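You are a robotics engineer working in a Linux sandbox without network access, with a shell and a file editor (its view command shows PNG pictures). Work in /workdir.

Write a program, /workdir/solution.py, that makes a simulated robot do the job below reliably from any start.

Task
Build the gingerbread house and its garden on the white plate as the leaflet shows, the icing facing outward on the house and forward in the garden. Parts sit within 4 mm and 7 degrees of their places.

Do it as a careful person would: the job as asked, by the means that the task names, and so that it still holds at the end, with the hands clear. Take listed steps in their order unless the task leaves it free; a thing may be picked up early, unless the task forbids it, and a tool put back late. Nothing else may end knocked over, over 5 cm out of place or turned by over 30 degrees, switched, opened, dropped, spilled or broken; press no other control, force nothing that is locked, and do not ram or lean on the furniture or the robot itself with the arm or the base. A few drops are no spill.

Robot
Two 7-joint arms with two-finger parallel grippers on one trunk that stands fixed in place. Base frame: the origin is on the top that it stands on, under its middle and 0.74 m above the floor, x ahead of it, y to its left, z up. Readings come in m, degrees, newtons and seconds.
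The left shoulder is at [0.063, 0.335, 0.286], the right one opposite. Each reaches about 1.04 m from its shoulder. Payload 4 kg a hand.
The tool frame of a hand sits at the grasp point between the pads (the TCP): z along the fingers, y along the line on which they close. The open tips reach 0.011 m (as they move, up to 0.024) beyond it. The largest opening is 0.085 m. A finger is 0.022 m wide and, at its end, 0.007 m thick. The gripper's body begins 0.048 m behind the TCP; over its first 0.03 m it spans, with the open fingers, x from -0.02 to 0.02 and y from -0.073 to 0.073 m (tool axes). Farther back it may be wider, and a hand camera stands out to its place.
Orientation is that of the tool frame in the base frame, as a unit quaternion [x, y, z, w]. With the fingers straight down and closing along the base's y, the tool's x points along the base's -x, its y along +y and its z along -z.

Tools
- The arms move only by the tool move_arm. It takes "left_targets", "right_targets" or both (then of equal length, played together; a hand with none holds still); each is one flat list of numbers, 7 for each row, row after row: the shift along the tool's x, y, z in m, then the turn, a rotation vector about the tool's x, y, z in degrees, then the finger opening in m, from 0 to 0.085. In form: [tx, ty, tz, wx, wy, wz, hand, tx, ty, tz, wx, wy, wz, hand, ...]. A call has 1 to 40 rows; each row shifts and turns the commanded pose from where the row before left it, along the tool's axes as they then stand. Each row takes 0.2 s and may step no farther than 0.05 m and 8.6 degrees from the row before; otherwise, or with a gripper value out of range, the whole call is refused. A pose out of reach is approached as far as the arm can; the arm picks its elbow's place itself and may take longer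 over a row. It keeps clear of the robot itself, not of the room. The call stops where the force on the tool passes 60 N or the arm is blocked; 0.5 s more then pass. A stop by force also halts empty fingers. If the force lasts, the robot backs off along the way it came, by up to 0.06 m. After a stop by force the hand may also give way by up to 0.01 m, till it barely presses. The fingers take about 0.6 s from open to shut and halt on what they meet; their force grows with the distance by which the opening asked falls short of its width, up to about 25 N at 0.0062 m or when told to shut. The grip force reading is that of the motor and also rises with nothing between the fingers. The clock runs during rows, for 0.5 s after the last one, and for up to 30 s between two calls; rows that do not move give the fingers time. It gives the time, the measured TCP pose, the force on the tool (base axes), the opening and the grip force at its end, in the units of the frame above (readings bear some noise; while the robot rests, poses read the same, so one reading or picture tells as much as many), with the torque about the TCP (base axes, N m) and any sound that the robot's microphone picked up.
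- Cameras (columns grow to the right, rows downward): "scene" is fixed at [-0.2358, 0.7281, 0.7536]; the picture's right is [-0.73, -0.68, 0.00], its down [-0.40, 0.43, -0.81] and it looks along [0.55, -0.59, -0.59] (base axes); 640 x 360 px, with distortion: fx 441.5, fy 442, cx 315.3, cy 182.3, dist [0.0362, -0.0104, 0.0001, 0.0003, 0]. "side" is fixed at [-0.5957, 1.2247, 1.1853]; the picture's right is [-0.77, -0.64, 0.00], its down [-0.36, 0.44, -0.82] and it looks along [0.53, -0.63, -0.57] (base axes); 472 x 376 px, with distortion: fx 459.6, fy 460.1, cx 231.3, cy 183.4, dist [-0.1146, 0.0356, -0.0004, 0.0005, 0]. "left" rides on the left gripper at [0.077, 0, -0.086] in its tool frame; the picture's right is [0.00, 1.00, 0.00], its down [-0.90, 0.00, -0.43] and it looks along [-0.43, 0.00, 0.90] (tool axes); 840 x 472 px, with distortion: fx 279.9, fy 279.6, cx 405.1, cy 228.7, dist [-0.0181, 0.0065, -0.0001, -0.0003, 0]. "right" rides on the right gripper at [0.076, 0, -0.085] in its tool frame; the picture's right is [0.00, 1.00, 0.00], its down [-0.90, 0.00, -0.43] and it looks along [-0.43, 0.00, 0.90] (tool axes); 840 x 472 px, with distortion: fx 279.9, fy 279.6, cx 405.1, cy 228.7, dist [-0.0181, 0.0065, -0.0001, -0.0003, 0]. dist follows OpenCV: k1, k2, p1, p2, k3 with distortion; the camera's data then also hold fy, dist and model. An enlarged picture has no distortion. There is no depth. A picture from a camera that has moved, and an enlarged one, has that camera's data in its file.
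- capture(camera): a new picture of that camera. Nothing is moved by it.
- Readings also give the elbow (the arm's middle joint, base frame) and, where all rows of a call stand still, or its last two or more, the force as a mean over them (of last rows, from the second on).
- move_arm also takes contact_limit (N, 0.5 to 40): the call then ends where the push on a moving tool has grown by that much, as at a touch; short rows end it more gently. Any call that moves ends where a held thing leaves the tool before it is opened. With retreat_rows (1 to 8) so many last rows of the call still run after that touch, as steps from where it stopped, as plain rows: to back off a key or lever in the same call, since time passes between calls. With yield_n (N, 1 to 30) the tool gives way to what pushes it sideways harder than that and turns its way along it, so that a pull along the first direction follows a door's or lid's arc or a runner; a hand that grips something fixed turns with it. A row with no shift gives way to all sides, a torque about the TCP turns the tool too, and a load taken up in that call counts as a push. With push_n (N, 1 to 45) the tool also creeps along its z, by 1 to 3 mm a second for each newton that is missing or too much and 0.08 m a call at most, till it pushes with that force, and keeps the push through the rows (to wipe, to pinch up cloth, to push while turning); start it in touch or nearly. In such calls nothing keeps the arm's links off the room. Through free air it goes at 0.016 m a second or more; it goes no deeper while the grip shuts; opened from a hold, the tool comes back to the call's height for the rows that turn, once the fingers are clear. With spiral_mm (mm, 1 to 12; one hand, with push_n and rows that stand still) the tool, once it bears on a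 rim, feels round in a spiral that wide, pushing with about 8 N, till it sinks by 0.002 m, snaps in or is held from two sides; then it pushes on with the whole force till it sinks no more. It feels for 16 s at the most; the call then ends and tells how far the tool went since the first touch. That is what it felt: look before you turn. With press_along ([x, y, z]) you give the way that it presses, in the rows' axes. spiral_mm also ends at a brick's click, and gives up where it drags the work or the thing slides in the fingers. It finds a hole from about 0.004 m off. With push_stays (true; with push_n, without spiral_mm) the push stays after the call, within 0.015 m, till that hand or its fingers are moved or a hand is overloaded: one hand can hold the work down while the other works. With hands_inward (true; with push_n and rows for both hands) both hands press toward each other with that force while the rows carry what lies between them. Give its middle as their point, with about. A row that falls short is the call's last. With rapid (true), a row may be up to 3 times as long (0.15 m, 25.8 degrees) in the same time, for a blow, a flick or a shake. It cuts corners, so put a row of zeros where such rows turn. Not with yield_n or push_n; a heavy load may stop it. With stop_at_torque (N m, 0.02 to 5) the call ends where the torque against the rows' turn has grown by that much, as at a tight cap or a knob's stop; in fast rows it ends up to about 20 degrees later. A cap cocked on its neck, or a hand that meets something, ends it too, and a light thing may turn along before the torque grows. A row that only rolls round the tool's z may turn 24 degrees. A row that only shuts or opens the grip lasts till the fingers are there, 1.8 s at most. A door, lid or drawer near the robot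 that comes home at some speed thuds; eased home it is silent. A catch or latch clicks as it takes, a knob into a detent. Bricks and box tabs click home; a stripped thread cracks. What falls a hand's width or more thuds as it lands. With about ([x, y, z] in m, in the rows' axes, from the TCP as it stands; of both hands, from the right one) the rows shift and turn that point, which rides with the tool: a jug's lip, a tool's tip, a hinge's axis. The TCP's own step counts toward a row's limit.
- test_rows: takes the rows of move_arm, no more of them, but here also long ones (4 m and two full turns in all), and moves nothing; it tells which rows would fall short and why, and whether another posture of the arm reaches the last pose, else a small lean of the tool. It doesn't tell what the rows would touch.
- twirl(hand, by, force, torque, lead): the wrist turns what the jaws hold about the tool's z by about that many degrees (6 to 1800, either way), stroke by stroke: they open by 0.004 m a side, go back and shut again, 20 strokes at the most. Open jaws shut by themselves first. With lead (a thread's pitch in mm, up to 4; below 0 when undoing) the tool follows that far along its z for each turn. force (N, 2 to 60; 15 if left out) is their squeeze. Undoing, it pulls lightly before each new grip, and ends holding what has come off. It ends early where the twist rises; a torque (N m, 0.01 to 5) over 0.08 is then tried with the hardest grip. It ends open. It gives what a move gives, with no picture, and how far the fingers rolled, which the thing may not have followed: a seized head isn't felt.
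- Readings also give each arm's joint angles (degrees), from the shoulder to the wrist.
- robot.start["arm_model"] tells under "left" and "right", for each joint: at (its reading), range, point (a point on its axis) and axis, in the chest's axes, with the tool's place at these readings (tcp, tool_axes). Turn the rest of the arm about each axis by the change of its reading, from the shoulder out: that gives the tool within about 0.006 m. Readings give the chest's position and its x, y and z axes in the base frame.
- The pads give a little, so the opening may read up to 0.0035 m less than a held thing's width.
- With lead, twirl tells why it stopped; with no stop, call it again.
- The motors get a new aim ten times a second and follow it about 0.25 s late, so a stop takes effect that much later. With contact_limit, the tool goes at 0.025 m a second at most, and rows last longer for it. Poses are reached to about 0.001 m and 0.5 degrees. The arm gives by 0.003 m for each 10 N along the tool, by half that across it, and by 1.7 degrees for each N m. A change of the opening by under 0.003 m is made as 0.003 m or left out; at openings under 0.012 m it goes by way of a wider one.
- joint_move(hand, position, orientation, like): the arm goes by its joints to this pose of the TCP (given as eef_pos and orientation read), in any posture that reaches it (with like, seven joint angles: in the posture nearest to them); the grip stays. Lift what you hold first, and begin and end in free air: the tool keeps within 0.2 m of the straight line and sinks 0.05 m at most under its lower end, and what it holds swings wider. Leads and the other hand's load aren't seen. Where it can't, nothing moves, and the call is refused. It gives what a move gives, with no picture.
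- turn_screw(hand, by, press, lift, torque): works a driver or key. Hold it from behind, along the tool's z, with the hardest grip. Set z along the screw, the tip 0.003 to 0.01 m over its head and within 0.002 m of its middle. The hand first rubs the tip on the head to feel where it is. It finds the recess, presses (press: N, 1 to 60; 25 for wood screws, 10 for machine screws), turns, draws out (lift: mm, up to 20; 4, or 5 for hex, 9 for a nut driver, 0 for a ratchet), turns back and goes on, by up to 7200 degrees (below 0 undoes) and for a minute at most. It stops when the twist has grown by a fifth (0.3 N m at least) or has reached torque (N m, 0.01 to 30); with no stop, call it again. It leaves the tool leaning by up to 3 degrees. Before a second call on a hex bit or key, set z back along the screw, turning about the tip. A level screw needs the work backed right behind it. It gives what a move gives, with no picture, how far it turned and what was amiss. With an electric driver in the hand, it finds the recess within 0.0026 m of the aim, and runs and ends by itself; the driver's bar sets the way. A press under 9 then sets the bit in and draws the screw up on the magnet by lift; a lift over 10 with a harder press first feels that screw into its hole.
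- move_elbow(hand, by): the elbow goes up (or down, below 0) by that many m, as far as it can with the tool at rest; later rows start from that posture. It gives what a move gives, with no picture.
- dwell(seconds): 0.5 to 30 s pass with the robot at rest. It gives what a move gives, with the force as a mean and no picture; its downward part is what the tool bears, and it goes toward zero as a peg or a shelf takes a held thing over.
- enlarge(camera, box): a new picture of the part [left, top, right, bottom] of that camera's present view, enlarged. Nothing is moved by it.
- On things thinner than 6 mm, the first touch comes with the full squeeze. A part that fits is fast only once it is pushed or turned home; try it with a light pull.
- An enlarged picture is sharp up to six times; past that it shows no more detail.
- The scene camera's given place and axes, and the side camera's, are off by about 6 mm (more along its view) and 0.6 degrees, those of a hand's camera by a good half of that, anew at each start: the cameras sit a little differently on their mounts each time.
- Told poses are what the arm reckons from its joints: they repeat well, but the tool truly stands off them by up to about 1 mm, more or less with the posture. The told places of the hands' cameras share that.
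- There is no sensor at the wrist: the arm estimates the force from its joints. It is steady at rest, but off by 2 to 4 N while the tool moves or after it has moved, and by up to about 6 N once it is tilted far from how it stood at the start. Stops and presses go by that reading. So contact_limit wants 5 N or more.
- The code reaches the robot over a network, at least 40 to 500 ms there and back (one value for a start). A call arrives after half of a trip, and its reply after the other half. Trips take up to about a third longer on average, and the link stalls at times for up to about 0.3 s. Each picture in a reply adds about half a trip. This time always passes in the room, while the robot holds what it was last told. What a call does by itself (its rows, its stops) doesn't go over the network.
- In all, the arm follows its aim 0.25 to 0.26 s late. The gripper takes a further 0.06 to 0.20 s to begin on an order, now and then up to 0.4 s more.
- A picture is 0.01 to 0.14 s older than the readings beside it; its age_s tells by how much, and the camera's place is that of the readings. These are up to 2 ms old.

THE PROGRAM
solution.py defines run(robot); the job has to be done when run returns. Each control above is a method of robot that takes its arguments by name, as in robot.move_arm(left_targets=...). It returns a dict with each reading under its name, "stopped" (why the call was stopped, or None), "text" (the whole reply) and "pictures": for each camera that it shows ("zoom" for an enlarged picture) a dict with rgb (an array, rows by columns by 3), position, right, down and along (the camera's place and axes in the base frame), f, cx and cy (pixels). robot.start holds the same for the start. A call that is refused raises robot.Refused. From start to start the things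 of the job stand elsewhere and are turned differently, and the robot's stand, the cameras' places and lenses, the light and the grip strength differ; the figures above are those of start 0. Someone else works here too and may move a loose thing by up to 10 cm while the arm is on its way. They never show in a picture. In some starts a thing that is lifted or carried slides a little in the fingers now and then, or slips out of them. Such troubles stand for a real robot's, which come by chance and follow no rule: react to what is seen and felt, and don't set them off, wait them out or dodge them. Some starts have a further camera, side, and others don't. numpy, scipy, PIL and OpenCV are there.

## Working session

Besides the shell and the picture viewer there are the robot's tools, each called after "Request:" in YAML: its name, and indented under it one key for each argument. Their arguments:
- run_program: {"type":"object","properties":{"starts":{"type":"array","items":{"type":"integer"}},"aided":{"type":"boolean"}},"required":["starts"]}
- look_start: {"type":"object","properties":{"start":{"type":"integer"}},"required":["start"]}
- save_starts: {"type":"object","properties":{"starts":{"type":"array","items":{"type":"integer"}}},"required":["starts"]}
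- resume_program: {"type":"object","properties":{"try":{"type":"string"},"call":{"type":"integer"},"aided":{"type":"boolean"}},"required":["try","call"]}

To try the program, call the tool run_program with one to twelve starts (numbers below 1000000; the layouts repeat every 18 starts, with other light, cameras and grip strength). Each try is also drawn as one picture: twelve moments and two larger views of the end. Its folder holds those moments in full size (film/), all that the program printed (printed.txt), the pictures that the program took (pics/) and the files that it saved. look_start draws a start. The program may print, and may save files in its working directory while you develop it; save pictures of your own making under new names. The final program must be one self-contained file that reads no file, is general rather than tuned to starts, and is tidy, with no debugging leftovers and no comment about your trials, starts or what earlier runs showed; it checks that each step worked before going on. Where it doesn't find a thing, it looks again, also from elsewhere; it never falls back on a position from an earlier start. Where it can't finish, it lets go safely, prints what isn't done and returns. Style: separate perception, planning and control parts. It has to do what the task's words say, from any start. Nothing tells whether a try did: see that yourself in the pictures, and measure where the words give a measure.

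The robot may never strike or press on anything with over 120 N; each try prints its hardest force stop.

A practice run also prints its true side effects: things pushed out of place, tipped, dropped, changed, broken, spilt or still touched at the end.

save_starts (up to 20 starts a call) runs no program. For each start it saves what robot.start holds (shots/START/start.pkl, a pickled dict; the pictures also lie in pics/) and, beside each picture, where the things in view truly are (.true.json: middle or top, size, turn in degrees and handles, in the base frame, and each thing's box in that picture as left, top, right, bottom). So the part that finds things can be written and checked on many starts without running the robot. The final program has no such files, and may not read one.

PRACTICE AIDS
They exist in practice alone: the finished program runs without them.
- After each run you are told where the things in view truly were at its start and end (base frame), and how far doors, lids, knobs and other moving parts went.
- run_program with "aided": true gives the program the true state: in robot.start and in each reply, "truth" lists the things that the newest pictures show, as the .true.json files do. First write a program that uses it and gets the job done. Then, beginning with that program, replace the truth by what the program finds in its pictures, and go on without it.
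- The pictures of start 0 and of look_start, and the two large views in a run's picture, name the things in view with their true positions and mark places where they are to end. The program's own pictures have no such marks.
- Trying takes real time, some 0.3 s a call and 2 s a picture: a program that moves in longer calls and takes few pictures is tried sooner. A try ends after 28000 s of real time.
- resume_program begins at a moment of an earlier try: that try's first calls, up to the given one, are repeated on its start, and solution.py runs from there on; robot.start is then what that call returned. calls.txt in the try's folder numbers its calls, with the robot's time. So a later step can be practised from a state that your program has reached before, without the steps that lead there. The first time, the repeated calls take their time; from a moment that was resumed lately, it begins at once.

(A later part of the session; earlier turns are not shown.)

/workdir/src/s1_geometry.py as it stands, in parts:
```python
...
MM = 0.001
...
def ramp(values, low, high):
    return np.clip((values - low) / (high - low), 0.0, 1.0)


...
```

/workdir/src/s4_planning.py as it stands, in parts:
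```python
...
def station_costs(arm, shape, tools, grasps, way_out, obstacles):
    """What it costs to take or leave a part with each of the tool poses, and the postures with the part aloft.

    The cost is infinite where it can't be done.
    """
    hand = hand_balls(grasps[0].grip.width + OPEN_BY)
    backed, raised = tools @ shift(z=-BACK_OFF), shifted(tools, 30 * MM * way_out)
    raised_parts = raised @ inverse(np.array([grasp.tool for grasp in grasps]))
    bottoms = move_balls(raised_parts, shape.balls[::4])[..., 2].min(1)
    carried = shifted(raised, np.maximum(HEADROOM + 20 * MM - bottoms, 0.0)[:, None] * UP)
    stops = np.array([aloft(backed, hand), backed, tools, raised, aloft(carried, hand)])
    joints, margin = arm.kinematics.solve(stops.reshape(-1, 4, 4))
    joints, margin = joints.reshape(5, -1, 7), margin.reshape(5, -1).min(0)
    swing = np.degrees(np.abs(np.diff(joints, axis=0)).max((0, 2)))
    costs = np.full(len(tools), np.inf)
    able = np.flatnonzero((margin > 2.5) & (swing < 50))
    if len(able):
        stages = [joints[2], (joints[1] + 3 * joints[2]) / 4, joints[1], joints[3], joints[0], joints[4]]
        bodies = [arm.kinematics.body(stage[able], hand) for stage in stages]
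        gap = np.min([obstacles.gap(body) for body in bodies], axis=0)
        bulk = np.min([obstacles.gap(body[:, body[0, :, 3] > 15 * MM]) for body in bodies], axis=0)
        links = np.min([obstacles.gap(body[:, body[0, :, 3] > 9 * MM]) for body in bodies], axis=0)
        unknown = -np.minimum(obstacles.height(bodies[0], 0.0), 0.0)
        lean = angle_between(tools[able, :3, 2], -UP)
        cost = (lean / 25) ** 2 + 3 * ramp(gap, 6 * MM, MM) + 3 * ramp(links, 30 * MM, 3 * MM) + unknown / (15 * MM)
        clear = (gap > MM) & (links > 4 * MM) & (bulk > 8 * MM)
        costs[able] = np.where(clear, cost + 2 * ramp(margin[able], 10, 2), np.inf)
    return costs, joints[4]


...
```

```bash
cd /workdir && sed -n 270,530p src/s6_job.py; cat dev/dbg.py dev/dry.py dev/build.py dev/lib.py dev/ls.py dev/tr.py dev/mont.py
```

```text
    # ---- Measuring ----

    def post_watcher(self):
        arm, high = self.arm, self.waiting_tool()
        low, seated = self.tool_at(self.place.depth + self.LOW), self.tool_at(0)
        sweep = [arm.pose, shifted(high, (arm.pose - high)[:3, 3] / 2), high, seated, seated @ shift(z=-BACK_OFF)]
        standing = join_balls([part.balls[::3] for part in parts_on(self.plate, self.world.built)])
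        blockers = join_balls([standing, MAST, move_balls(low, hand_balls(arm.opening))])
        part = Part(self.place.shape, low @ arm.held.pose)
        backdrop = standing if part.shape in (ROOF, *UPRIGHT_BISCUITS) else NO_BALLS
        foot, eyes = eyes_beside(part, transform(low, arm.camera[:3, 3]), blockers, backdrop)
        eyes = [(eye, cost + 2 * sum(angle_between(eye - foot, old - foot) < 20 for old in self.transfer.eyes_tried))
                for eye, cost in eyes]
        postures = arm.kinematics.solve(np.array(sweep))[0]
        self.watched = self.crew.take_stand(self.watcher, foot + 50 * MM * UP, eyes, ANY_ROLL, (-25, 0, 25), postures)
        self.transfer.eyes_tried.append(transform(self.watcher.pose, self.watcher.camera[:3, 3]))
        log('  watcher', self.watched, self.transfer.eyes_tried[-1] - foot)  #DBG

    def views(self, part):
        """Both cameras' views of a part, each set right by where it shows the plate."""
        target, views = part.centre, []
        radius = max(np.ptp(part.balls[:, :3], axis=0).max() / 2 + 12 * MM, 55 * MM)
        for arm in [self.arm] + [self.watcher] * self.watched:
            view = arm.look(target, radius, self.world.other(arm).hand())
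            plate = register(view.among(self.world.parts(arm) + [part]), self.world.plates[arm], target)
            view.plate_trace = _D['plate_trace']  #DBG
            if plate is None:
                keep('lost', view)  #DBG
                raise Trouble("the plate is not where it was")
            if arm is self.arm:
                self.plate = plate
            view.pose = self.plate @ inverse(plate) @ view.pose
            views.append(view)
        return views

    def find(self, part, reach, blockers=NO_BALLS, search=False):
        """Fits the part that is, or has just been, between the fingers; a search allows for a slide."""
        views = self.views(part)
        views = [view.among(parts_on(self.plate, self.world.built), blockers) for view in views]
        frame = self.arm.pose @ shift(*self.transfer.grasp.spot)

        def fit_from(slide):
            guess = frame @ slide @ inverse(frame) @ part.pose
            return fit(part.shape, guess, views, leeway(4, 2, 4, 2, 5, 2), reach, frame)

        found = fit_from(np.eye(4))
        if search and found.quality < 0.65:
            slides = [shift(z=z * MM) @ turn("y", angle) for z in (0, 8) for angle in (-30, -15, 0, 15, 30)]
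            found = best_of([found, *map(fit_from, slides[:2] + slides[3:])])
        for view, edges in zip(views, found.traces):  #DBG
            keep('put', view, [(part.shape, found.pose)], edges)  #DBG
        log('   part q %.2f' % found.quality, [(e.matches(), e.expected) for e in found.traces], step6(inverse(part.pose) @ found.pose), 'from seat', step6(inverse(self.part_at(0)) @ found.pose))  #DBG
        return found

    def measure(self, reach, search=False):
        """Finds anew how the part sits in the fingers; gives by how much that has changed."""
        part = self.arm.carried
        found = self.find(part, reach, search=search)
        if found.quality < 0.35:
            raise Trouble(f"the {self.name} is not seen in the fingers")
        self.arm.held.pose = inverse(self.arm.pose) @ found.pose
        return length((Part(part.shape, found.pose).balls - part.balls)[:, :3]).max()

    # ---- Moving ----

    def hover(self):
        for _ in range(3):
            self.crew.go_above(self.arm, self.waiting_tool())
            self.post_watcher()
            if self.measure(8 * MM, search=True) < 12 * MM:
                return
        raise Trouble(f"the {self.name} does not keep still in the fingers")

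    def lower(self):
        arm = self.arm
        if not (arm.advance(shifted(self.waiting_tool(), 70 * MM * UP), 15 * MM)
                and arm.advance(self.waiting_tool(), contact_limit=TOUCH)):
            raise Trouble(f"the {self.name} met something on its way down")
        if self.measure(4 * MM, search=True) > 3 * MM:
            arm.move(self.waiting_tool(), 5 * MM)
        arm.advance(self.tool_at(self.place.depth + self.LOW + 2 * MM, aside=True), 5 * MM)

    def descend(self, heights, give):
        """Lowers the part by steps, until the arm gives by so much against a push."""
        arm, force = self.arm, self.arm.force
        for height in dict.fromkeys(np.maximum(heights, self.place.drop)):
            tool = self.tool_at(height)
            arm.move(tool, 2 * MM)
            lag, push = dot((arm.pose - tool)[:3, 3], self.way_out), dot(arm.force - force, self.way_out)
            log('    h %.1f lag %.1f push %.1f' % (height / MM, lag / MM, push), step6(inverse(self.part_at(height)) @ arm.carried.pose), 'F', arm.force, 'g %.1f/%.1f' % (arm.gap / MM, arm.squeeze))  #DBG
            if arm.stopped or lag > 1.4 * give or lag > give and push > 1.8:
                return

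    def enter(self, offset):
        """Tries to bring the part past the rim of its place; true if it is seen to be in."""
        depth = self.place.depth
        self.arm.move(self.tool_at(depth + self.LOW))
        self.measure(3 * MM)
        along = self.transfer.goal[:3, 0]
        self.offset = offset[0] * along + offset[1] * np.cross(self.place.way_out, along)
        self.descend(depth + np.array([MM, -1.8 * MM, -self.ENTERED]), 1.1 * MM)
        part = self.arm.carried
        found = self.find(part, 4 * MM, holder_balls(Part(part.shape, self.part_at(0))))
        off = Part(part.shape, found.pose).centre - Part(part.shape, self.part_at(depth - self.ENTERED)).centre
        return found.quality > 0.35 and dot(off, self.way_out) < 2 * MM and length(off) < 3.5 * MM

    def insert(self):
        depth = self.place.depth
        self.arm.way_back.append(self.tool_at(depth + self.LOW + 2 * MM))
        if not any(map(self.enter, self.OFFSETS)):
            raise Trouble(f"the {self.name} does not go into its place")
        self.descend([depth - 7 * MM, 0.0], 1.5 * MM)

    def let_go(self):
        """Releases the part and backs off; true if the part is then seen in its place."""
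        arm, part = self.arm, self.arm.carried
        self.offset = np.zeros(3)
        self.world.built[self.place] = inverse(self.plate) @ part.pose
        arm.way_back = [arm.aim @ shift(z=-BACK_OFF)]
        arm.release()
        arm.move(arm.way_back.pop(), 6 * MM)
        seated = self.world.built.pop(self.place)
        try:
            found = self.find(Part(part.shape, self.part_at(0)), 4 * MM, holder_balls(part))
            seated = inverse(self.plate) @ found.pose
        finally:
            self.world.built[self.place] = seated
        self.crew.try_to_park(self.watcher)
        arm.withdraw()
        return found.quality > 0.45 and self.place.holds(seated)

    def perform(self):
        self.hover()
        self.lower()
        self.insert()
        return self.let_go()


class Job:
    """Works through the leaflet. After a setback it backs off, looks at everything anew and carries on."""

    def __init__(self, robot):
        self.crew = Crew(robot)
        self.world, self.transfer = self.crew.world, None
        self.amiss = []

    def carry_on(self):
        self.crew.retreat()
        self.crew.locate_plate()
        if self.transfer and self.transfer.arm.held:
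            self.deliver()
        self.transfer = None
        self.crew.take_stock()
        for _ in range(2 * len(ALL_PLACES)):
            if self.world.open_places():
                self.transfer = self.plan(self.world.open_places())
                log('== %s by %s cost %.1f' % (self.transfer.part.shape.name, self.transfer.arm.side, self.transfer.cost))  #DBG
                Pick(self.crew, self.transfer).perform()
                self.deliver()
                save_state(self)  #DBG
            elif self.review(ALL_PLACES, fixed=BEARING_PLACES):
                return

    def plan(self, places):
        """The next transfer. A lying lollipop may have rolled, and may have to be laid elsewhere first."""
        crew, world, place = self.crew, self.world, places[0]
        if place.shape not in LOLLIPOPS or not crew.parts_for(place)[0].lies:
            alike = [other for other in places if other.shape is place.shape]
            transfer = plan_next(world, crew.parts_for(place), alike)
        else:
            views = crew.survey(crew.parts_for(place)[0].centre, 0.3, 0.11)
            part = crew.parts_for(place)[0]
            felt = world.clutter
            world.clutter = join_balls([felt, find_clutter(views, part, world.parts(crew.arms[0], part))])
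            keep('clutter', views[-1], [(part.shape, part.pose)], dots=world.clutter[:, :3])  #DBG
            transfer = plan_from_lying(world, part, place)
            if transfer is None:
                world.clutter = NO_BALLS
                transfer = plan_from_lying(world, part, place)
        if transfer is None:
            raise Trouble(f"no way was found to bring the {place.shape.name} to its place")
        return transfer

    def deliver(self):
        transfer = self.transfer
        if transfer.place not in ALL_PLACES:
            self.lay_down(transfer.goal)
        elif not Placing(self.crew, transfer).perform():
            self.review([transfer.place])
        self.transfer = None

    def lay_down(self, pose):
        arm = self.transfer.arm
        tool = pose @ inverse(arm.held.pose)
        self.crew.go_above(arm, tool)
        arm.advance(shifted(tool, 30 * MM * UP), 15 * MM)
        arm.move(tool, contact_limit=TOUCH)
        self.world.loose.append(arm.carried)
        arm.way_back = [arm.aim @ shift(z=-BACK_OFF)]
        arm.release()
        arm.withdraw()

    def review(self, places, fixed=()):
        """Inspects places and reopens those that are amiss, unless they are fixed; true if none is reopened."""
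        amiss = self.crew.inspect(places)
        self.amiss = [place for place in amiss if place in fixed]
        reopened = [place for place in amiss if place not in fixed]
        for place in reopened:
            log('REOPEN', place.shape.name)  #DBG
            del self.world.built[place]
            self.world.loose += [amiss[place]] * amiss[place].sure
        return not reopened

    def note_setback(self):
        if self.transfer:
            self.world.failed.append(self.transfer)

    def wind_up(self):
        """Puts back what is still held and takes the hands away."""
        self.crew.retreat()
        if self.transfer and self.transfer.arm.held:
            self.lay_down(self.transfer.part.pose)
            self.crew.retreat()

    def undone(self):
        return [place.shape.name for place in ALL_PLACES if place not in self.world.built or place in self.amiss]


def run(robot):
    begin(robot)  #DBG
    job = Job(robot)
    restore(job)  #DBG
    setbacks = Counter()
    while max(setbacks.values(), default=0) < 7 and setbacks.total() < 25:
        try:
            job.carry_on()
            break
        except (Trouble, robot.Refused) as trouble:
            print("Setback:", trouble)
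            log('TROUBLE', trouble)  #DBG
            setbacks[len(job.world.built)] += 1
            job.note_setback()
            if give_up(setbacks): break  #DBG
    for _ in range(3):
        try:
            job.wind_up()
            break
        except (Trouble, robot.Refused) as trouble:
            print("Setback while winding up:", trouble)
    print("Not done: " + ", ".join(job.undone()) if job.undone() else "The house and its garden are built.")
    log('END', job.undone())  #DBG

# ---- development only ----
import pickle, time, traceback, os
np.set_printoptions(suppress=True, precision=2, linewidth=200)
_D = dict(n=0, t=0.0, calls=0, truth=None, f=None)
def log(*a):
    if _D['f']: print('[%4.0f c%d]' % (_D['t'], _D['calls']), *a, file=_D['f'], flush=True)
def yaw_of(T): return round(float(np.degrees(np.arctan2(T[1, 0], T[0, 0]))), 2)
def step6(T): return step_of(T) * [1e3, 1e3, 1e3, 57.3, 57.3, 57.3]
def noted(arm, reply):
    _D['t'] = reply['time']
    if reply.get('stopped'): log('STOPPED', arm.side, reply['stopped'], arm.force)
    for line in reply['text'].split('\n'):
        if any(w in line for w in ('sound', 'thud', 'crack', 'click', 'snap', 'short', 'reach')) and _D['calls']: log('TEXT', line[:300])
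def begin(robot):
    _D['f'] = open('log.txt', 'w')
    for name in ('move_arm', 'joint_move', 'enlarge', 'capture', 'dwell'):
        def wrap(fn, name=name):
            def call(**kw):
                _D['calls'] += 1
                try: r = fn(**kw)
                except Exception as e:
                    log('REFUSED', name, str(e)[:300], {k: np.round(v, 3) for k, v in kw.items() if k in ('position', 'like')}); raise
                if r.get('truth') and name in ('enlarge', 'capture'): _D['truth'] = r['truth']
                return r
            return call
        setattr(robot, name, wrap(getattr(robot, name)))
def keep(name, view, items=(), edges=None, dots=None):
    _D['n'] += 1
    base = 'k%03d_%s' % (_D['n'], name)
    rgb = view.rgb.astype(np.uint8)
    pickle.dump(dict(png=cv2.imencode('.png', rgb)[1], pose=view.pose, told=view.told, f=view.f, middle=view.middle, blockers=view.blockers,
                     items=[(s.name, p) for s, p in items], truth=_D['truth']), open(base + '.pkl', 'wb'))
    im = rgb[..., ::-1].copy()
    extra = dots
    dots = lambda P, c: [cv2.circle(im, tuple(int(v) for v in np.clip(u, -1e6, 1e6)), 14, c, -1, cv2.LINE_AA, 4) for u in np.round(view.project(P) * 16)]
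    for shape, pose in items:
        for c, p, n in shape.contours(transform(inverse(pose), view.eye)):
            if len(p): dots(transform(pose, p), (255, 0, 255))
    for e, c in ((edges, (255, 255, 0)), (getattr(view, 'plate_trace', None), (0, 200, 0))):
        if e is not None and len(e.points): dots(e.points + e.offsets[:, None] * e.normals, c)
    if extra is not None and len(extra): dots(extra, (0, 0, 255))
    cv2.imwrite(base + '.jpg', im, [cv2.IMWRITE_JPEG_QUALITY, 88])
    log('   >', base)
def report_parts(parts):
    for p in parts: log('   found', p.shape.name, p.centre * 1e3, yaw_of(p.pose), 'q %.2f' % getattr(p, 'quality', 0), p.sure)
def give_up(setbacks): return setbacks.total() >= _D.get('limit', 8)
def restore(job): pass
def save_state(job):
    w = job.world
    pickle.dump(dict(calls=_D['calls'], plates={a.side: p for a, p in w.plates.items()}, loose=[(p.shape.name, p.pose, p.sure) for p in w.loose],
                     built={ALL_PLACES.index(k): v for k, v in w.built.items()}, vacant=w.vacant, far=w.far_edge,
                     arms={a.side: (a.mount, a.correction, a.opening, a.kinematics.__dict__) for a in w.arms}), open('state%02d_c%d.pkl' % (len(w.built), _D['calls']), 'wb'))
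    log('STATE', len(w.built))
    if len(w.built) >= _D.get('stop', 99): raise SystemExit
_run = run
def run(robot):
    try: _run(robot)
    except SystemExit: pass
    except Exception:
        log(traceback.format_exc()); print(traceback.format_exc()[-600:])
import lib, sys
from lib import *
G=vars(lib)
SH={p.shape.name:p.shape for p in ALL_PLACES}
class Fake:
    class Refused(Exception): pass
    def __init__(s,k):
        s.start=load(f'/workdir/shots/{k}/start.pkl'); s.kin={a:Kinematics(s.start,a) for a in ('left','right')}
        s.q={a:np.radians(s.start[a+'_joint angles']) for a in s.kin}; s.T={a:s.kin[a].tool for a in s.kin}; s.g={a:.085 for a in s.kin}; s.t=0; s.calls=0; s.pics=0
    def reply(s):
        r=dict(stopped=None,time=s.t,text=''); s.calls+=1
        for a in s.kin:
            r.update({a+'_eef_pos':s.T[a][:3,3],a+'_orientation':Rotation.from_matrix(s.T[a][:3,:3]).as_quat(),a+'_joint angles':np.degrees(s.q[a]),a+'_ft_force':[0,0,0],a+'_finger_gap':s.g[a],a+'_gripper_force':5})
        return r
    def joint_move(s,hand,position,orientation,like):
        q=np.radians(like); s.t+=np.degrees(np.abs(q-s.q[hand]).max())/20+1; s.q[hand]=q; s.T[hand]=make_pose(Rotation.from_quat(orientation).as_matrix(),position); return s.reply()
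    def move_arm(s,left_targets=None,right_targets=None,**kw):
        a='left' if left_targets else 'right'; rows=np.reshape(left_targets or right_targets,(-1,7)); assert len(rows)<=40,len(rows)
        for r in rows: s.T[a]=s.T[a]@nudge(np.r_[r[:3],np.radians(r[3:6])]); s.g[a]=r[6]
        q,m=s.kin[a].solve(s.T[a][None]); 
        if m[0]<0: print('  !margin',a,m)
        s.q[a]=q[0]; s.t+=.2*len(rows)+.8; return s.reply()
    def enlarge(s,camera,box): s.pics+=1; return dict(pictures=dict(zoom=s.start['pictures'][camera]))
class F:
    def __init__(s,p): s.pose=p; s.quality=1; s.in_sight=100; s.traces=[Edges(*[np.zeros(0)]*4,0)]
verbose='-v' in sys.argv
for k in [int(a) for a in sys.argv[1:] if a!='-v'] or range(18):
    plate,ps=load('/workdir/dev/parts.pkl')[k]; r=Fake(k); out=[]
    def log(*a):
        if verbose: print('%.0f'%r.t,*a)
        elif str(a[0]).startswith('=='): out.append(a[0].split()[1][:2]+a[0].split()[-3][0].upper()+a[0].split()[-1])
        elif a[0]=='  watcher': out.append('(%.0f,%.0f)'%(np.linalg.norm(a[2])*100,90-angle_between(a[2],UP)) if a[1] else '(NONE)')
        elif a[0] in('staging','TROUBLE','REOPEN','END'): out.append(' '.join(str(np.round(x,1)) if isinstance(x,float) else str(x) for x in a))
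        elif a[0]=='cal' and a[2]<4: out.append('cal%s%d'%(a[1],a[2]))
    nop=lambda *a,**k:None
    def fp(views,spot,wanted,known):
        if len(views)<3: out.append('survey%d'%len(views))
        got=[(n,p) for n,p in ps if np.abs(p[:2,3]-spot[:2]).max()<.25]
        ps[:]=[x for x in ps if not any(x is g or x[1] is g[1] for g in got)]
        return [Part(SH[n],levelled(p,resting_poses(SH[n]))) for n,p in got]
    G.update(log=log,keep=nop,noted=nop,begin=nop,report_parts=nop,save_state=nop,step6=step_of,colour_maps=nop,
        restore=nop,give_up=lambda s:True,find_clutter=lambda *a:NO_BALLS,find_plate=lambda v,s,b:F(plate),calibrate=lambda v,p:(np.eye(4),F(p)),find_parts=fp,identify=lambda p,v,o:p,fit=lambda s,g,*a,**k:F(g))
    G['print']=nop; t0=time.time(); run(r)
    print(k,' '.join(out),'| sim %.0f calls %d pics %d cpu %.0f'%(r.t,r.calls,r.pics,time.time()-t0),flush=True)
import glob, sys, re
src=''.join(open(f).read() for f in sorted(glob.glob('/workdir/src/s[0-9]*.py')))
if 'final' in sys.argv:
    src=''.join(l for l in src.splitlines(True) if not l.rstrip().endswith('#DBG')).rstrip()+'\n'
else:
    src+=open('/workdir/dev/dbg.py').read()
    for a in sys.argv[1:]: src+=open(a).read()
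compile(src,'solution.py','exec')
open('/workdir/solution.py','w').write(src); print(len(src.splitlines()),'lines')
import glob, pickle, sys, time, os
log=lambda *a:None
_D={}
step6=lambda T:step_of(T)*[1e3,1e3,1e3,57.3,57.3,57.3]
_d=os.path.dirname(os.path.abspath(__file__))+'/../src/'
for _f in sorted(glob.glob(_d+'s[0-9]*.py')): exec(compile(open(_f).read(),_f,'exec'))
np.set_printoptions(suppress=True,precision=2,linewidth=170)
def load(f): return pickle.load(open(f,'rb'))
DATA=sorted(glob.glob('/workdir/runs/01[12]_*'))
def truth(d,name): return [t for t in load(d+'/overw.pkl')['truth'] if t['name']==name]
def draw(view,items,scale=1,reach=0.001,blockers=None):
    im=cv2.resize(view.rgb.astype(np.uint8)[...,::-1],None,fx=scale,fy=scale,interpolation=cv2.INTER_CUBIC).copy()
    px=lambda P:np.round(((view.project(P)+.5)*scale-.5)*16).astype(int)
    for shape,pose in items:
        for c,p,n in shape.contours(transform(inverse(pose),view.eye)):
            if len(p):
                for u in px(transform(pose,p)): cv2.circle(im,tuple(int(v) for v in np.clip(u,-1e6,1e6)),12,(255,0,255),-1,cv2.LINE_AA,4)
        e=trace(view,shape,pose,reach)
        for u in px(e.points+e.offsets[:,None]*e.normals): cv2.circle(im,tuple(int(v) for v in u),12,(255,255,0),-1,cv2.LINE_AA,4)
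    return im
sys.path.insert(0,'/workdir/dev')
from mont import mont
def yaw_of(T): return np.degrees(np.arctan2(T[1,0],T[0,0]))
SH={p.shape.name:p.shape for p in ALL_PLACES}
def kept(f):
    d=load(f); rgb=cv2.imdecode(d['png'],1); T=d['told']
    v=View(dict(rgb=rgb,right=T[:3,0],down=T[:3,1],along=T[:3,2],position=T[:3,3],f=d['f'],cx=d['middle'][0],cy=d['middle'][1]),blockers=d['blockers']); v.pose=d['pose']
    v.items=[(SH[n],p) for n,p in d['items']]; v.truth=d['truth']; return v
import sys,re
# compact log view: ls.py log from to [all]
t0,t1=float(sys.argv[2]),float(sys.argv[3]); last=''
for l in open(sys.argv[1]):
    m=re.match(r'\[ *(\d+) c(\d+)\]',l)
    if m and not t0<=int(m.group(1))<=t1: continue
    l=re.sub(r' +',' ',l.rstrip())
    if '] >' in l: last+=' '+l.split()[-1][:4]; continue
    if 'all' not in sys.argv and ('] plate ' in l or '] grip' in l or '] h ' in l or '] at grasp' in l): continue
    print(l[:200]+last); last=''
import sys,glob,pickle,numpy as np
# truth changes over kept pictures
for d in sys.argv[1:]:
    last={}
    for f in sorted(glob.glob(d+'/k*.pkl')):
        tr=pickle.load(open(f,'rb'))['truth'] or []
        for t in tr:
            if t['name'] in ('red lollipop','building plate','blue biscuit tray') or 'tray' in t['name']:
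                v=(t['centre'],t.get('yaw'),t.get('tilt'))
                o=last.get(t['name'])
                if o is None or np.abs(np.subtract(o[0],v[0])).max()>0.0015 or abs(o[1]-v[1])>2: print(d[-10:],f.split('/')[-1],t['name'],v); last[t['name']]=v
import sys, cv2, numpy as np
def mont(files,out,cols=2,w=840):
    a=[]
    for f in files:
        im=cv2.imread(f) if isinstance(f,str) else f
        im=cv2.resize(im,(w,int(round(im.shape[0]*w/im.shape[1]))),interpolation=cv2.INTER_AREA)
        if isinstance(f,str): cv2.putText(im,f.split('/')[-1][:-4],(4,16),0,0.5,(0,255,255),1)
        a.append(im)
    h=max(x.shape[0] for x in a); a=[np.pad(x,((0,h-x.shape[0]),(0,0),(0,0))) for x in a]
    while len(a)%cols: a.append(np.zeros_like(a[0]))
    cv2.imwrite(out,np.vstack([np.hstack(a[i:i+cols]) for i in range(0,len(a),cols)]))
if __name__=='__main__':
    mont(sys.argv[3:],'/workdir/v/a.png',int(sys.argv[1]),int(sys.argv[2]))
```

```bash
cd /workdir && python3 - <<'E'
p='src/s4_planning.py'; s=open(p).read()
s=s.replace("""        clear = (gap > MM) & (links > 4 * MM) & (bulk > 8 * MM)
        costs[able] = np.where(clear, cost + 2 * ramp(margin[able], 10, 2), np.inf)""","""        cost += 4 * ramp(bulk, 10 * MM, 4 * MM) + 2 * ramp(margin[able], 10, 2)
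        costs[able] = np.where((gap > MM) & (links > 4 * MM), cost, np.inf)""")
open(p,'w').write(s)
E
cd dev && (python3 dry.py 0 & python3 dry.py 13; wait)
```

```text
0 wiL1.2 (26,38) siR3.5 (33,28) siR10.6 (33,38) doL0.3 (33,48) roR3.9 (40,28) roL4.9 (33,28) caL3.4 (26,28) trL1.1 (26,38) trR2.0 (26,38) yeL1.1 (33,28) staging 15.0 [8.34 8.34 8.84 8.94] reR7.2 reR8.3 (26,38) feL2.8 (33,48) feR4.0 (33,48) giR7.2 (33,28) END [] | sim 1077 calls 511 pics 195 cpu 58
13 wiL1.0 (26,38) siR2.9 (26,38) siL11.6 (40,58) doL0.7 (26,38) roR3.9 (26,28) roR4.7 (33,38) caR3.5 (26,28) trR1.9 (26,38) trR2.9 (33,28) yeL1.1 (33,28) staging 13.4 [8.8  9.18 9.22 9.28] reR4.8 reL8.8 (26,38) feL3.1 (26,38) feL3.7 (26,38) giR0.9 (33,48) END [] | sim 1090 calls 510 pics 195 cpu 59
```

```bash
cd /workdir && python3 dev/build.py
```

```text
2026 lines
```

Request:
run_program:
  starts: [0,13]
  aided: true

```text
start 0: the program ran to its end; ended at 1793 s after 944 calls; force stops 0; side effects: none; picture: runs/016_start0/film.png
truly, at the start (base frame, m): building plate middle [0.184, -0.012, 0.008], turned -90.0 degrees; door gable middle [0.318, 0.384, 0.063], turned -90.0 degrees; window gable middle [0.393, 0.384, 0.063], turned -90.0 degrees; side wall biscuit middle [0.249, 0.384, 0.037], turned -90.0 degrees; side wall biscuit middle [0.184, 0.384, 0.037], turned -90.0 degrees; biscuit tree middle [0.373, -0.221, 0.043], turned -90.0 degrees; biscuit tree middle [0.373, -0.306, 0.043], turned -90.0 degrees; gingerbread man middle [0.374, -0.391, 0.04], turned -90.0 degrees; biscuit fence middle [0.194, -0.227, 0.026], turned -90.0 degrees; biscuit fence middle [0.279, -0.227, 0.026], turned -90.0 degrees; roof biscuit middle [0.361, 0.249, 0.016], turned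 -90.0 degrees; roof biscuit middle [0.217, 0.249, 0.016], turned -90.0 degrees; candy stick middle [0.24, -0.402, 0.021], turned -90.0 degrees; red lollipop middle [0.336, -0.347, 0.014], turned 131.0 degrees; yellow lollipop middle [0.205, -0.327, 0.042], turned -90.0 degrees; yellow t-shirt middle [0.539, 0.03, 0.04], its own corners (two of the hem, then the upper outer ends) [[0.458, 0.035, 0.007], [0.534, 0.053, 0.006], [0.555, -0.068, 0.006], [0.478, 0.103, 0.008]], the middle of its top edge [0.631, -0.023, 0.007], 17% lying open
truly, at the end (base frame, m): building plate middle [0.184, -0.012, 0.008], turned -90.0 degrees; door gable middle [0.164, -0.012, 0.063], turned -90.0 degrees; window gable middle [0.26, -0.013, 0.063], turned 90.0 degrees; side wall biscuit middle [0.213, 0.034, 0.037], turned 179.0 degrees; side wall biscuit middle [0.212, -0.059, 0.037], turned 0.0 degrees; biscuit tree middle [0.233, -0.109, 0.043], turned -92.0 degrees; biscuit tree middle [0.234, 0.084, 0.043], turned -90.0 degrees; gingerbread man middle [0.374, -0.39, 0.04], turned -90.0 degrees; biscuit fence middle [0.195, -0.226, 0.026], turned -90.0 degrees; biscuit fence middle [0.28, -0.225, 0.026], turned -90.0 degrees; roof biscuit middle [0.212, -0.05, 0.099], turned 89.0 degrees; roof biscuit middle [0.212, 0.026, 0.099], turned -91.0 degrees; candy stick middle [0.213, -0.012, 0.126], turned -91.0 degrees; red lollipop middle [0.344, -0.357, 0.014], turned -115.0 degrees; yellow lollipop middle [0.207, -0.323, 0.042], turned -78.0 degrees; leaflet middle [0.54, 0.41, 0.133], turned -90.0 degrees
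Setback: the fingers did not get hold of the tree
Setback: the fingers did not get hold of the tree
Setback: the fingers did not get hold of the tree
Setback: the fingers did not get hold of the yellow lollipop
Setback: the fingers did not get hold of the yellow lollipop
Setback: the fingers did not get hold of the yellow lollipop
Setback: the fingers did not get hold of the yellow lollipop
Setback: the fingers did not get hold of the yellow lollipop
Not done: yellow lollipop, red lollipop, fence, fence, gingerbread man

start 13: the program ran to its end; ended at 1388 s after 738 calls; force stops 0; side effects: none; picture: runs/016_start13/film.png
truly, at the start (base frame, m): building plate middle [0.271, -0.059, 0.008], turned 2.0 degrees; door gable middle [0.318, 0.334, 0.063], turned -90.0 degrees; window gable middle [0.393, 0.334, 0.063], turned -90.0 degrees; side wall biscuit middle [0.249, 0.334, 0.037], turned -90.0 degrees; side wall biscuit middle [0.184, 0.334, 0.037], turned -90.0 degrees; biscuit tree middle [0.382, -0.277, 0.043], turned -95.0 degrees; biscuit tree middle [0.374, -0.361, 0.043], turned -95.0 degrees; gingerbread man middle [0.367, -0.446, 0.04], turned -95.0 degrees; biscuit fence middle [0.204, -0.266, 0.026], turned -95.0 degrees; biscuit fence middle [0.288, -0.273, 0.026], turned -95.0 degrees; roof biscuit middle [0.361, 0.199, 0.016], turned -90.0 degrees; roof biscuit middle [0.217, 0.199, 0.016], turned -90.0 degrees; candy stick middle [0.233, -0.444, 0.021], turned -95.0 degrees; red lollipop middle [0.315, -0.345, 0.013], turned -119.0 degrees; yellow lollipop middle [0.205, -0.366, 0.042], turned -95.0 degrees; yellow t-shirt middle [0.539, -0.02, 0.04], its own corners (two of the hem, then the upper outer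 ends) [[0.458, -0.015, 0.007], [0.534, 0.003, 0.006], [0.555, -0.118, 0.006], [0.478, 0.053, 0.008]], the middle of its top edge [0.631, -0.073, 0.007], 17% lying open
truly, at the end (base frame, m): building plate middle [0.271, -0.059, 0.008], turned 2.0 degrees; door gable middle [0.272, -0.078, 0.063], turned 2.0 degrees; window gable middle [0.267, 0.017, 0.063], turned -178.0 degrees; side wall biscuit middle [0.223, -0.032, 0.037], turned -88.0 degrees; side wall biscuit middle [0.316, -0.029, 0.037], turned 92.0 degrees; biscuit tree middle [0.382, -0.277, 0.043], turned -95.0 degrees; biscuit tree middle [0.374, -0.361, 0.043], turned -95.0 degrees; gingerbread man middle [0.367, -0.446, 0.04], turned -95.0 degrees; biscuit fence middle [0.204, -0.266, 0.026], turned -95.0 degrees; biscuit fence middle [0.288, -0.273, 0.026], turned -95.0 degrees; roof biscuit middle [0.361, 0.199, 0.016], turned -90.0 degrees; roof biscuit middle [0.231, -0.031, 0.099], turned 3.0 degrees; candy stick middle [0.233, -0.444, 0.021], turned -95.0 degrees; red lollipop middle [0.315, -0.345, 0.013], turned -119.0 degrees; yellow lollipop middle [0.205, -0.366, 0.042], turned -95.0 degrees; leaflet middle [0.552, 0.358, 0.133], turned -91.0 degrees
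Setback: the fingers did not get hold of the window gable
Setback: the fingers did not get hold of the window gable
Setback: the fingers did not get hold of the window gable
Setback: the fingers did not get hold of the window gable
Setback: the fingers did not get hold of the window gable
Setback: the fingers did not get hold of the window gable
Setback: the fingers did not get hold of the door gable
Setback: the fingers did not get hold of the roof
Not done: roof, candy stick, tree, tree, yellow lollipop, red lollipop, fence, fence, gingerbread man
```

```bash
cd /workdir; grep -n -E "grip|TROUBLE|==|at grasp|pick look" runs/016_start13/log.txt | cut -c1-150 | head -120
```

```text
33:[ 118 c46] == window gable by left cost 1.0
35:[ 132 c51]   pick look q 0.93 n 189 [-0.08  0.12 -0.   -0.07  0.    0.16]
37:[ 134 c53]   pick look q 0.91 n 183 [-0.03 -0.13 -0.01 -0.1   0.01 -0.04]
38:[ 137 c55]   at grasp [-0.13 -0.16  0.45  0.03 -0.07  0.26]
39:[ 139 c56]    grip 8.3 -> 8.3 0.0 N
40:[ 140 c57]    grip 7.6 -> 7.3 0.1 N
41:[ 142 c58]    grip 6.6 -> 6.9 1.6 N
42:[ 144 c59]    grip 6.4 -> 6.9 2.1 N
43:[ 146 c60]    grip 6.3 -> 6.9 1.7 N
44:[ 148 c61]    grip 6.2 -> 6.9 1.9 N
45:[ 150 c62]    grip 6.2 -> 6.9 2.3 N
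46:[ 152 c63]    grip 6.2 -> 6.9 1.8 N
47:[ 154 c64]    grip 6.2 -> 6.9 1.7 N
48:[ 156 c65]    grip 6.2 -> 6.9 2.1 N
49:[ 157 c66]    grip 6.2 -> 6.9 2.1 N
50:[ 159 c67]    grip 6.2 -> 6.9 2.2 N
51:[ 161 c68]    grip 6.2 -> 7.3 2.3 N
52:[ 163 c69]    grip 6.2 -> 6.9 2.3 N
53:[ 165 c70]    grip 6.2 -> 6.9 2.3 N
54:[ 167 c71]    grip 6.2 -> 6.9 2.0 N
55:[ 169 c72]    grip 6.2 -> 6.9 1.9 N
56:[ 170 c73]    grip 6.2 -> 7.3 2.6 N
57:[ 172 c74]    grip 6.2 -> 6.9 2.0 N
58:[ 174 c75]    grip 6.2 -> 6.9 2.4 N
59:[ 175 c76] TROUBLE the fingers did not get hold of the window gable
82:[ 235 c104] == window gable by left cost 1.0
84:[ 246 c109]   pick look q 0.94 n 206 [-0.89 -0.    0.    0.01  0.    0.44]
86:[ 247 c111]   pick look q 0.97 n 206 [-0.03  0.04  0.01  0.04  0.02 -0.01]
87:[ 250 c113]   at grasp [-0.11 -0.33  0.02  0.2   0.16  0.21]
88:[ 252 c114]    grip 8.3 -> 8.9 0.0 N
89:[ 254 c115]    grip 8.2 -> 7.9 0.1 N
90:[ 256 c116]    grip 7.2 -> 7.9 0.1 N
91:[ 258 c117]    grip 7.2 -> 7.9 0.0 N
92:[ 259 c118]    grip 7.2 -> 7.9 0.1 N
93:[ 261 c119]    grip 7.2 -> 7.9 0.1 N
94:[ 263 c120]    grip 7.2 -> 7.6 0.0 N
95:[ 265 c121]    grip 6.9 -> 7.6 0.0 N
96:[ 267 c122]    grip 6.9 -> 7.3 0.0 N
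97:[ 269 c123]    grip 6.6 -> 7.3 0.7 N
98:[ 271 c124]    grip 6.6 -> 7.3 1.3 N
99:[ 273 c125]    grip 6.6 -> 7.3 1.9 N
100:[ 275 c126]    grip 6.6 -> 6.9 1.8 N
101:[ 277 c127]    grip 6.4 -> 6.9 1.9 N
102:[ 279 c128]    grip 6.3 -> 6.9 2.4 N
103:[ 281 c129]    grip 6.2 -> 6.9 1.8 N
104:[ 283 c130]    grip 6.2 -> 6.9 2.1 N
105:[ 284 c131]    grip 6.2 -> 6.9 2.4 N
106:[ 286 c132]    grip 6.2 -> 6.9 2.6 N
107:[ 288 c133]    grip 6.2 -> 6.9 2.4 N
108:[ 290 c134] TROUBLE the fingers did not get hold of the window gable
131:[ 347 c162] == window gable by left cost 1.9
133:[ 358 c166]   pick look q 0.99 n 159 [ 0.31  0.18  0.    0.02 -0.    0.32]
135:[ 359 c168]   pick look q 0.97 n 159 [ 0.01  0.06  0.01  0.06 -0.    0.03]
136:[ 362 c170]   at grasp [-0.24 -0.28  0.04 -0.18 -0.13 -0.23]
137:[ 364 c171]    grip 8.3 -> 7.9 0.1 N
138:[ 366 c172]    grip 7.2 -> 7.9 0.1 N
139:[ 367 c173]    grip 7.2 -> 7.9 0.2 N
140:[ 369 c174]    grip 7.2 -> 7.9 0.0 N
141:[ 371 c175]    grip 7.2 -> 6.9 0.8 N
142:[ 373 c176]    grip 6.4 -> 6.9 1.7 N
143:[ 375 c177]    grip 6.3 -> 6.9 1.9 N
144:[ 376 c178]    grip 6.2 -> 6.9 2.1 N
145:[ 378 c179]    grip 6.2 -> 6.9 2.4 N
146:[ 380 c180]    grip 6.2 -> 6.9 2.3 N
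147:[ 382 c181]    grip 6.2 -> 6.9 2.2 N
148:[ 384 c182]    grip 6.2 -> 6.9 2.3 N
149:[ 386 c183]    grip 6.2 -> 6.9 2.0 N
150:[ 387 c184]    grip 6.2 -> 6.9 2.2 N
151:[ 389 c185]    grip 6.2 -> 6.9 2.1 N
152:[ 391 c186]    grip 6.2 -> 6.9 2.3 N
153:[ 393 c187]    grip 6.2 -> 6.9 2.3 N
154:[ 395 c188]    grip 6.2 -> 6.9 2.1 N
155:[ 397 c189]    grip 6.2 -> 6.9 2.0 N
156:[ 399 c190]    grip 6.2 -> 6.9 2.1 N
157:[ 400 c191] TROUBLE the fingers did not get hold of the window gable
180:[ 464 c222] == window gable by left cost 1.9
182:[ 478 c227]   pick look q 0.90 n 196 [ 0.44  0.31 -0.    0.03  0.01  0.14]
184:[ 479 c229]   pick look q 0.85 n 142 [ 0.03 -0.04 -0.   -0.07  0.01  0.1 ]
185:[ 483 c231]   at grasp [ 0.27  0.17  0.39 -0.42  0.09 -0.1 ]
186:[ 484 c232]    grip 8.3 -> 7.9 0.1 N
187:[ 486 c233]    grip 7.2 -> 7.9 0.1 N
188:[ 488 c234]    grip 7.2 -> 7.3 1.8 N
189:[ 490 c235]    grip 6.6 -> 7.3 2.0 N
190:[ 492 c236]    grip 6.6 -> 6.9 0.8 N
191:[ 494 c237]    grip 6.4 -> 6.9 2.0 N
192:[ 496 c238]    grip 6.3 -> 6.9 2.3 N
193:[ 498 c239]    grip 6.2 -> 6.9 2.3 N
194:[ 499 c240]    grip 6.2 -> 6.9 2.3 N
195:[ 501 c241]    grip 6.2 -> 6.9 2.6 N
196:[ 503 c242]    grip 6.2 -> 6.9 2.3 N
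197:[ 505 c243]    grip 6.2 -> 6.9 2.3 N
198:[ 507 c244]    grip 6.2 -> 6.9 1.6 N
199:[ 509 c245]    grip 6.2 -> 6.9 2.4 N
200:[ 510 c246]    grip 6.2 -> 6.9 2.3 N
201:[ 512 c247]    grip 6.2 -> 7.3 2.6 N
202:[ 514 c248]    grip 6.2 -> 7.3 2.1 N
203:[ 516 c249]    grip 6.2 -> 6.9 0.8 N
204:[ 518 c250]    grip 6.2 -> 6.9 2.2 N
205:[ 520 c251]    grip 6.2 -> 6.9 2.3 N
206:[ 522 c252] TROUBLE the fingers did not get hold of the window gable
229:[ 579 c280] == window gable by left cost 1.9
231:[ 590 c284]   pick look q 1.00 n 159 [-0.58  0.4   0.01  0.08 -0.01  0.36]
233:[ 592 c286]   pick look q 0.97 n 159 [ 0.01  0.23  0.02  0.1  -0.01 -0.02]
234:[ 595 c288]   at grasp [-0.7  -0.06  0.28  0.11  0.27 -0.07]
235:[ 596 c289]    grip 8.3 -> 7.9 0.2 N
236:[ 598 c290]    grip 7.2 -> 7.9 0.0 N
237:[ 600 c291]    grip 7.2 -> 7.9 0.1 N
238:[ 602 c292]    grip 7.2 -> 6.9 0.8 N
239:[ 604 c293]    grip 6.4 -> 6.9 1.5 N
240:[ 606 c294]    grip 6.3 -> 6.9 1.8 N
241:[ 608 c295]    grip 6.2 -> 6.9 2.3 N
242:[ 610 c296]    grip 6.2 -> 6.9 2.2 N
243:[ 612 c297]    grip 6.2 -> 6.9 1.9 N
244:[ 614 c298]    grip 6.2 -> 6.9 2.2 N
245:[ 615 c299]    grip 6.2 -> 6.9 2.1 N
246:[ 617 c300]    grip 6.2 -> 6.9 2.6 N
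247:[ 619 c301]    grip 6.2 -> 6.9 2.1 N
248:[ 621 c302]    grip 6.2 -> 6.9 2.5 N
249:[ 623 c303]    grip 6.2 -> 6.9 2.1 N
250:[ 625 c304]    grip 6.2 -> 6.9 2.4 N
```

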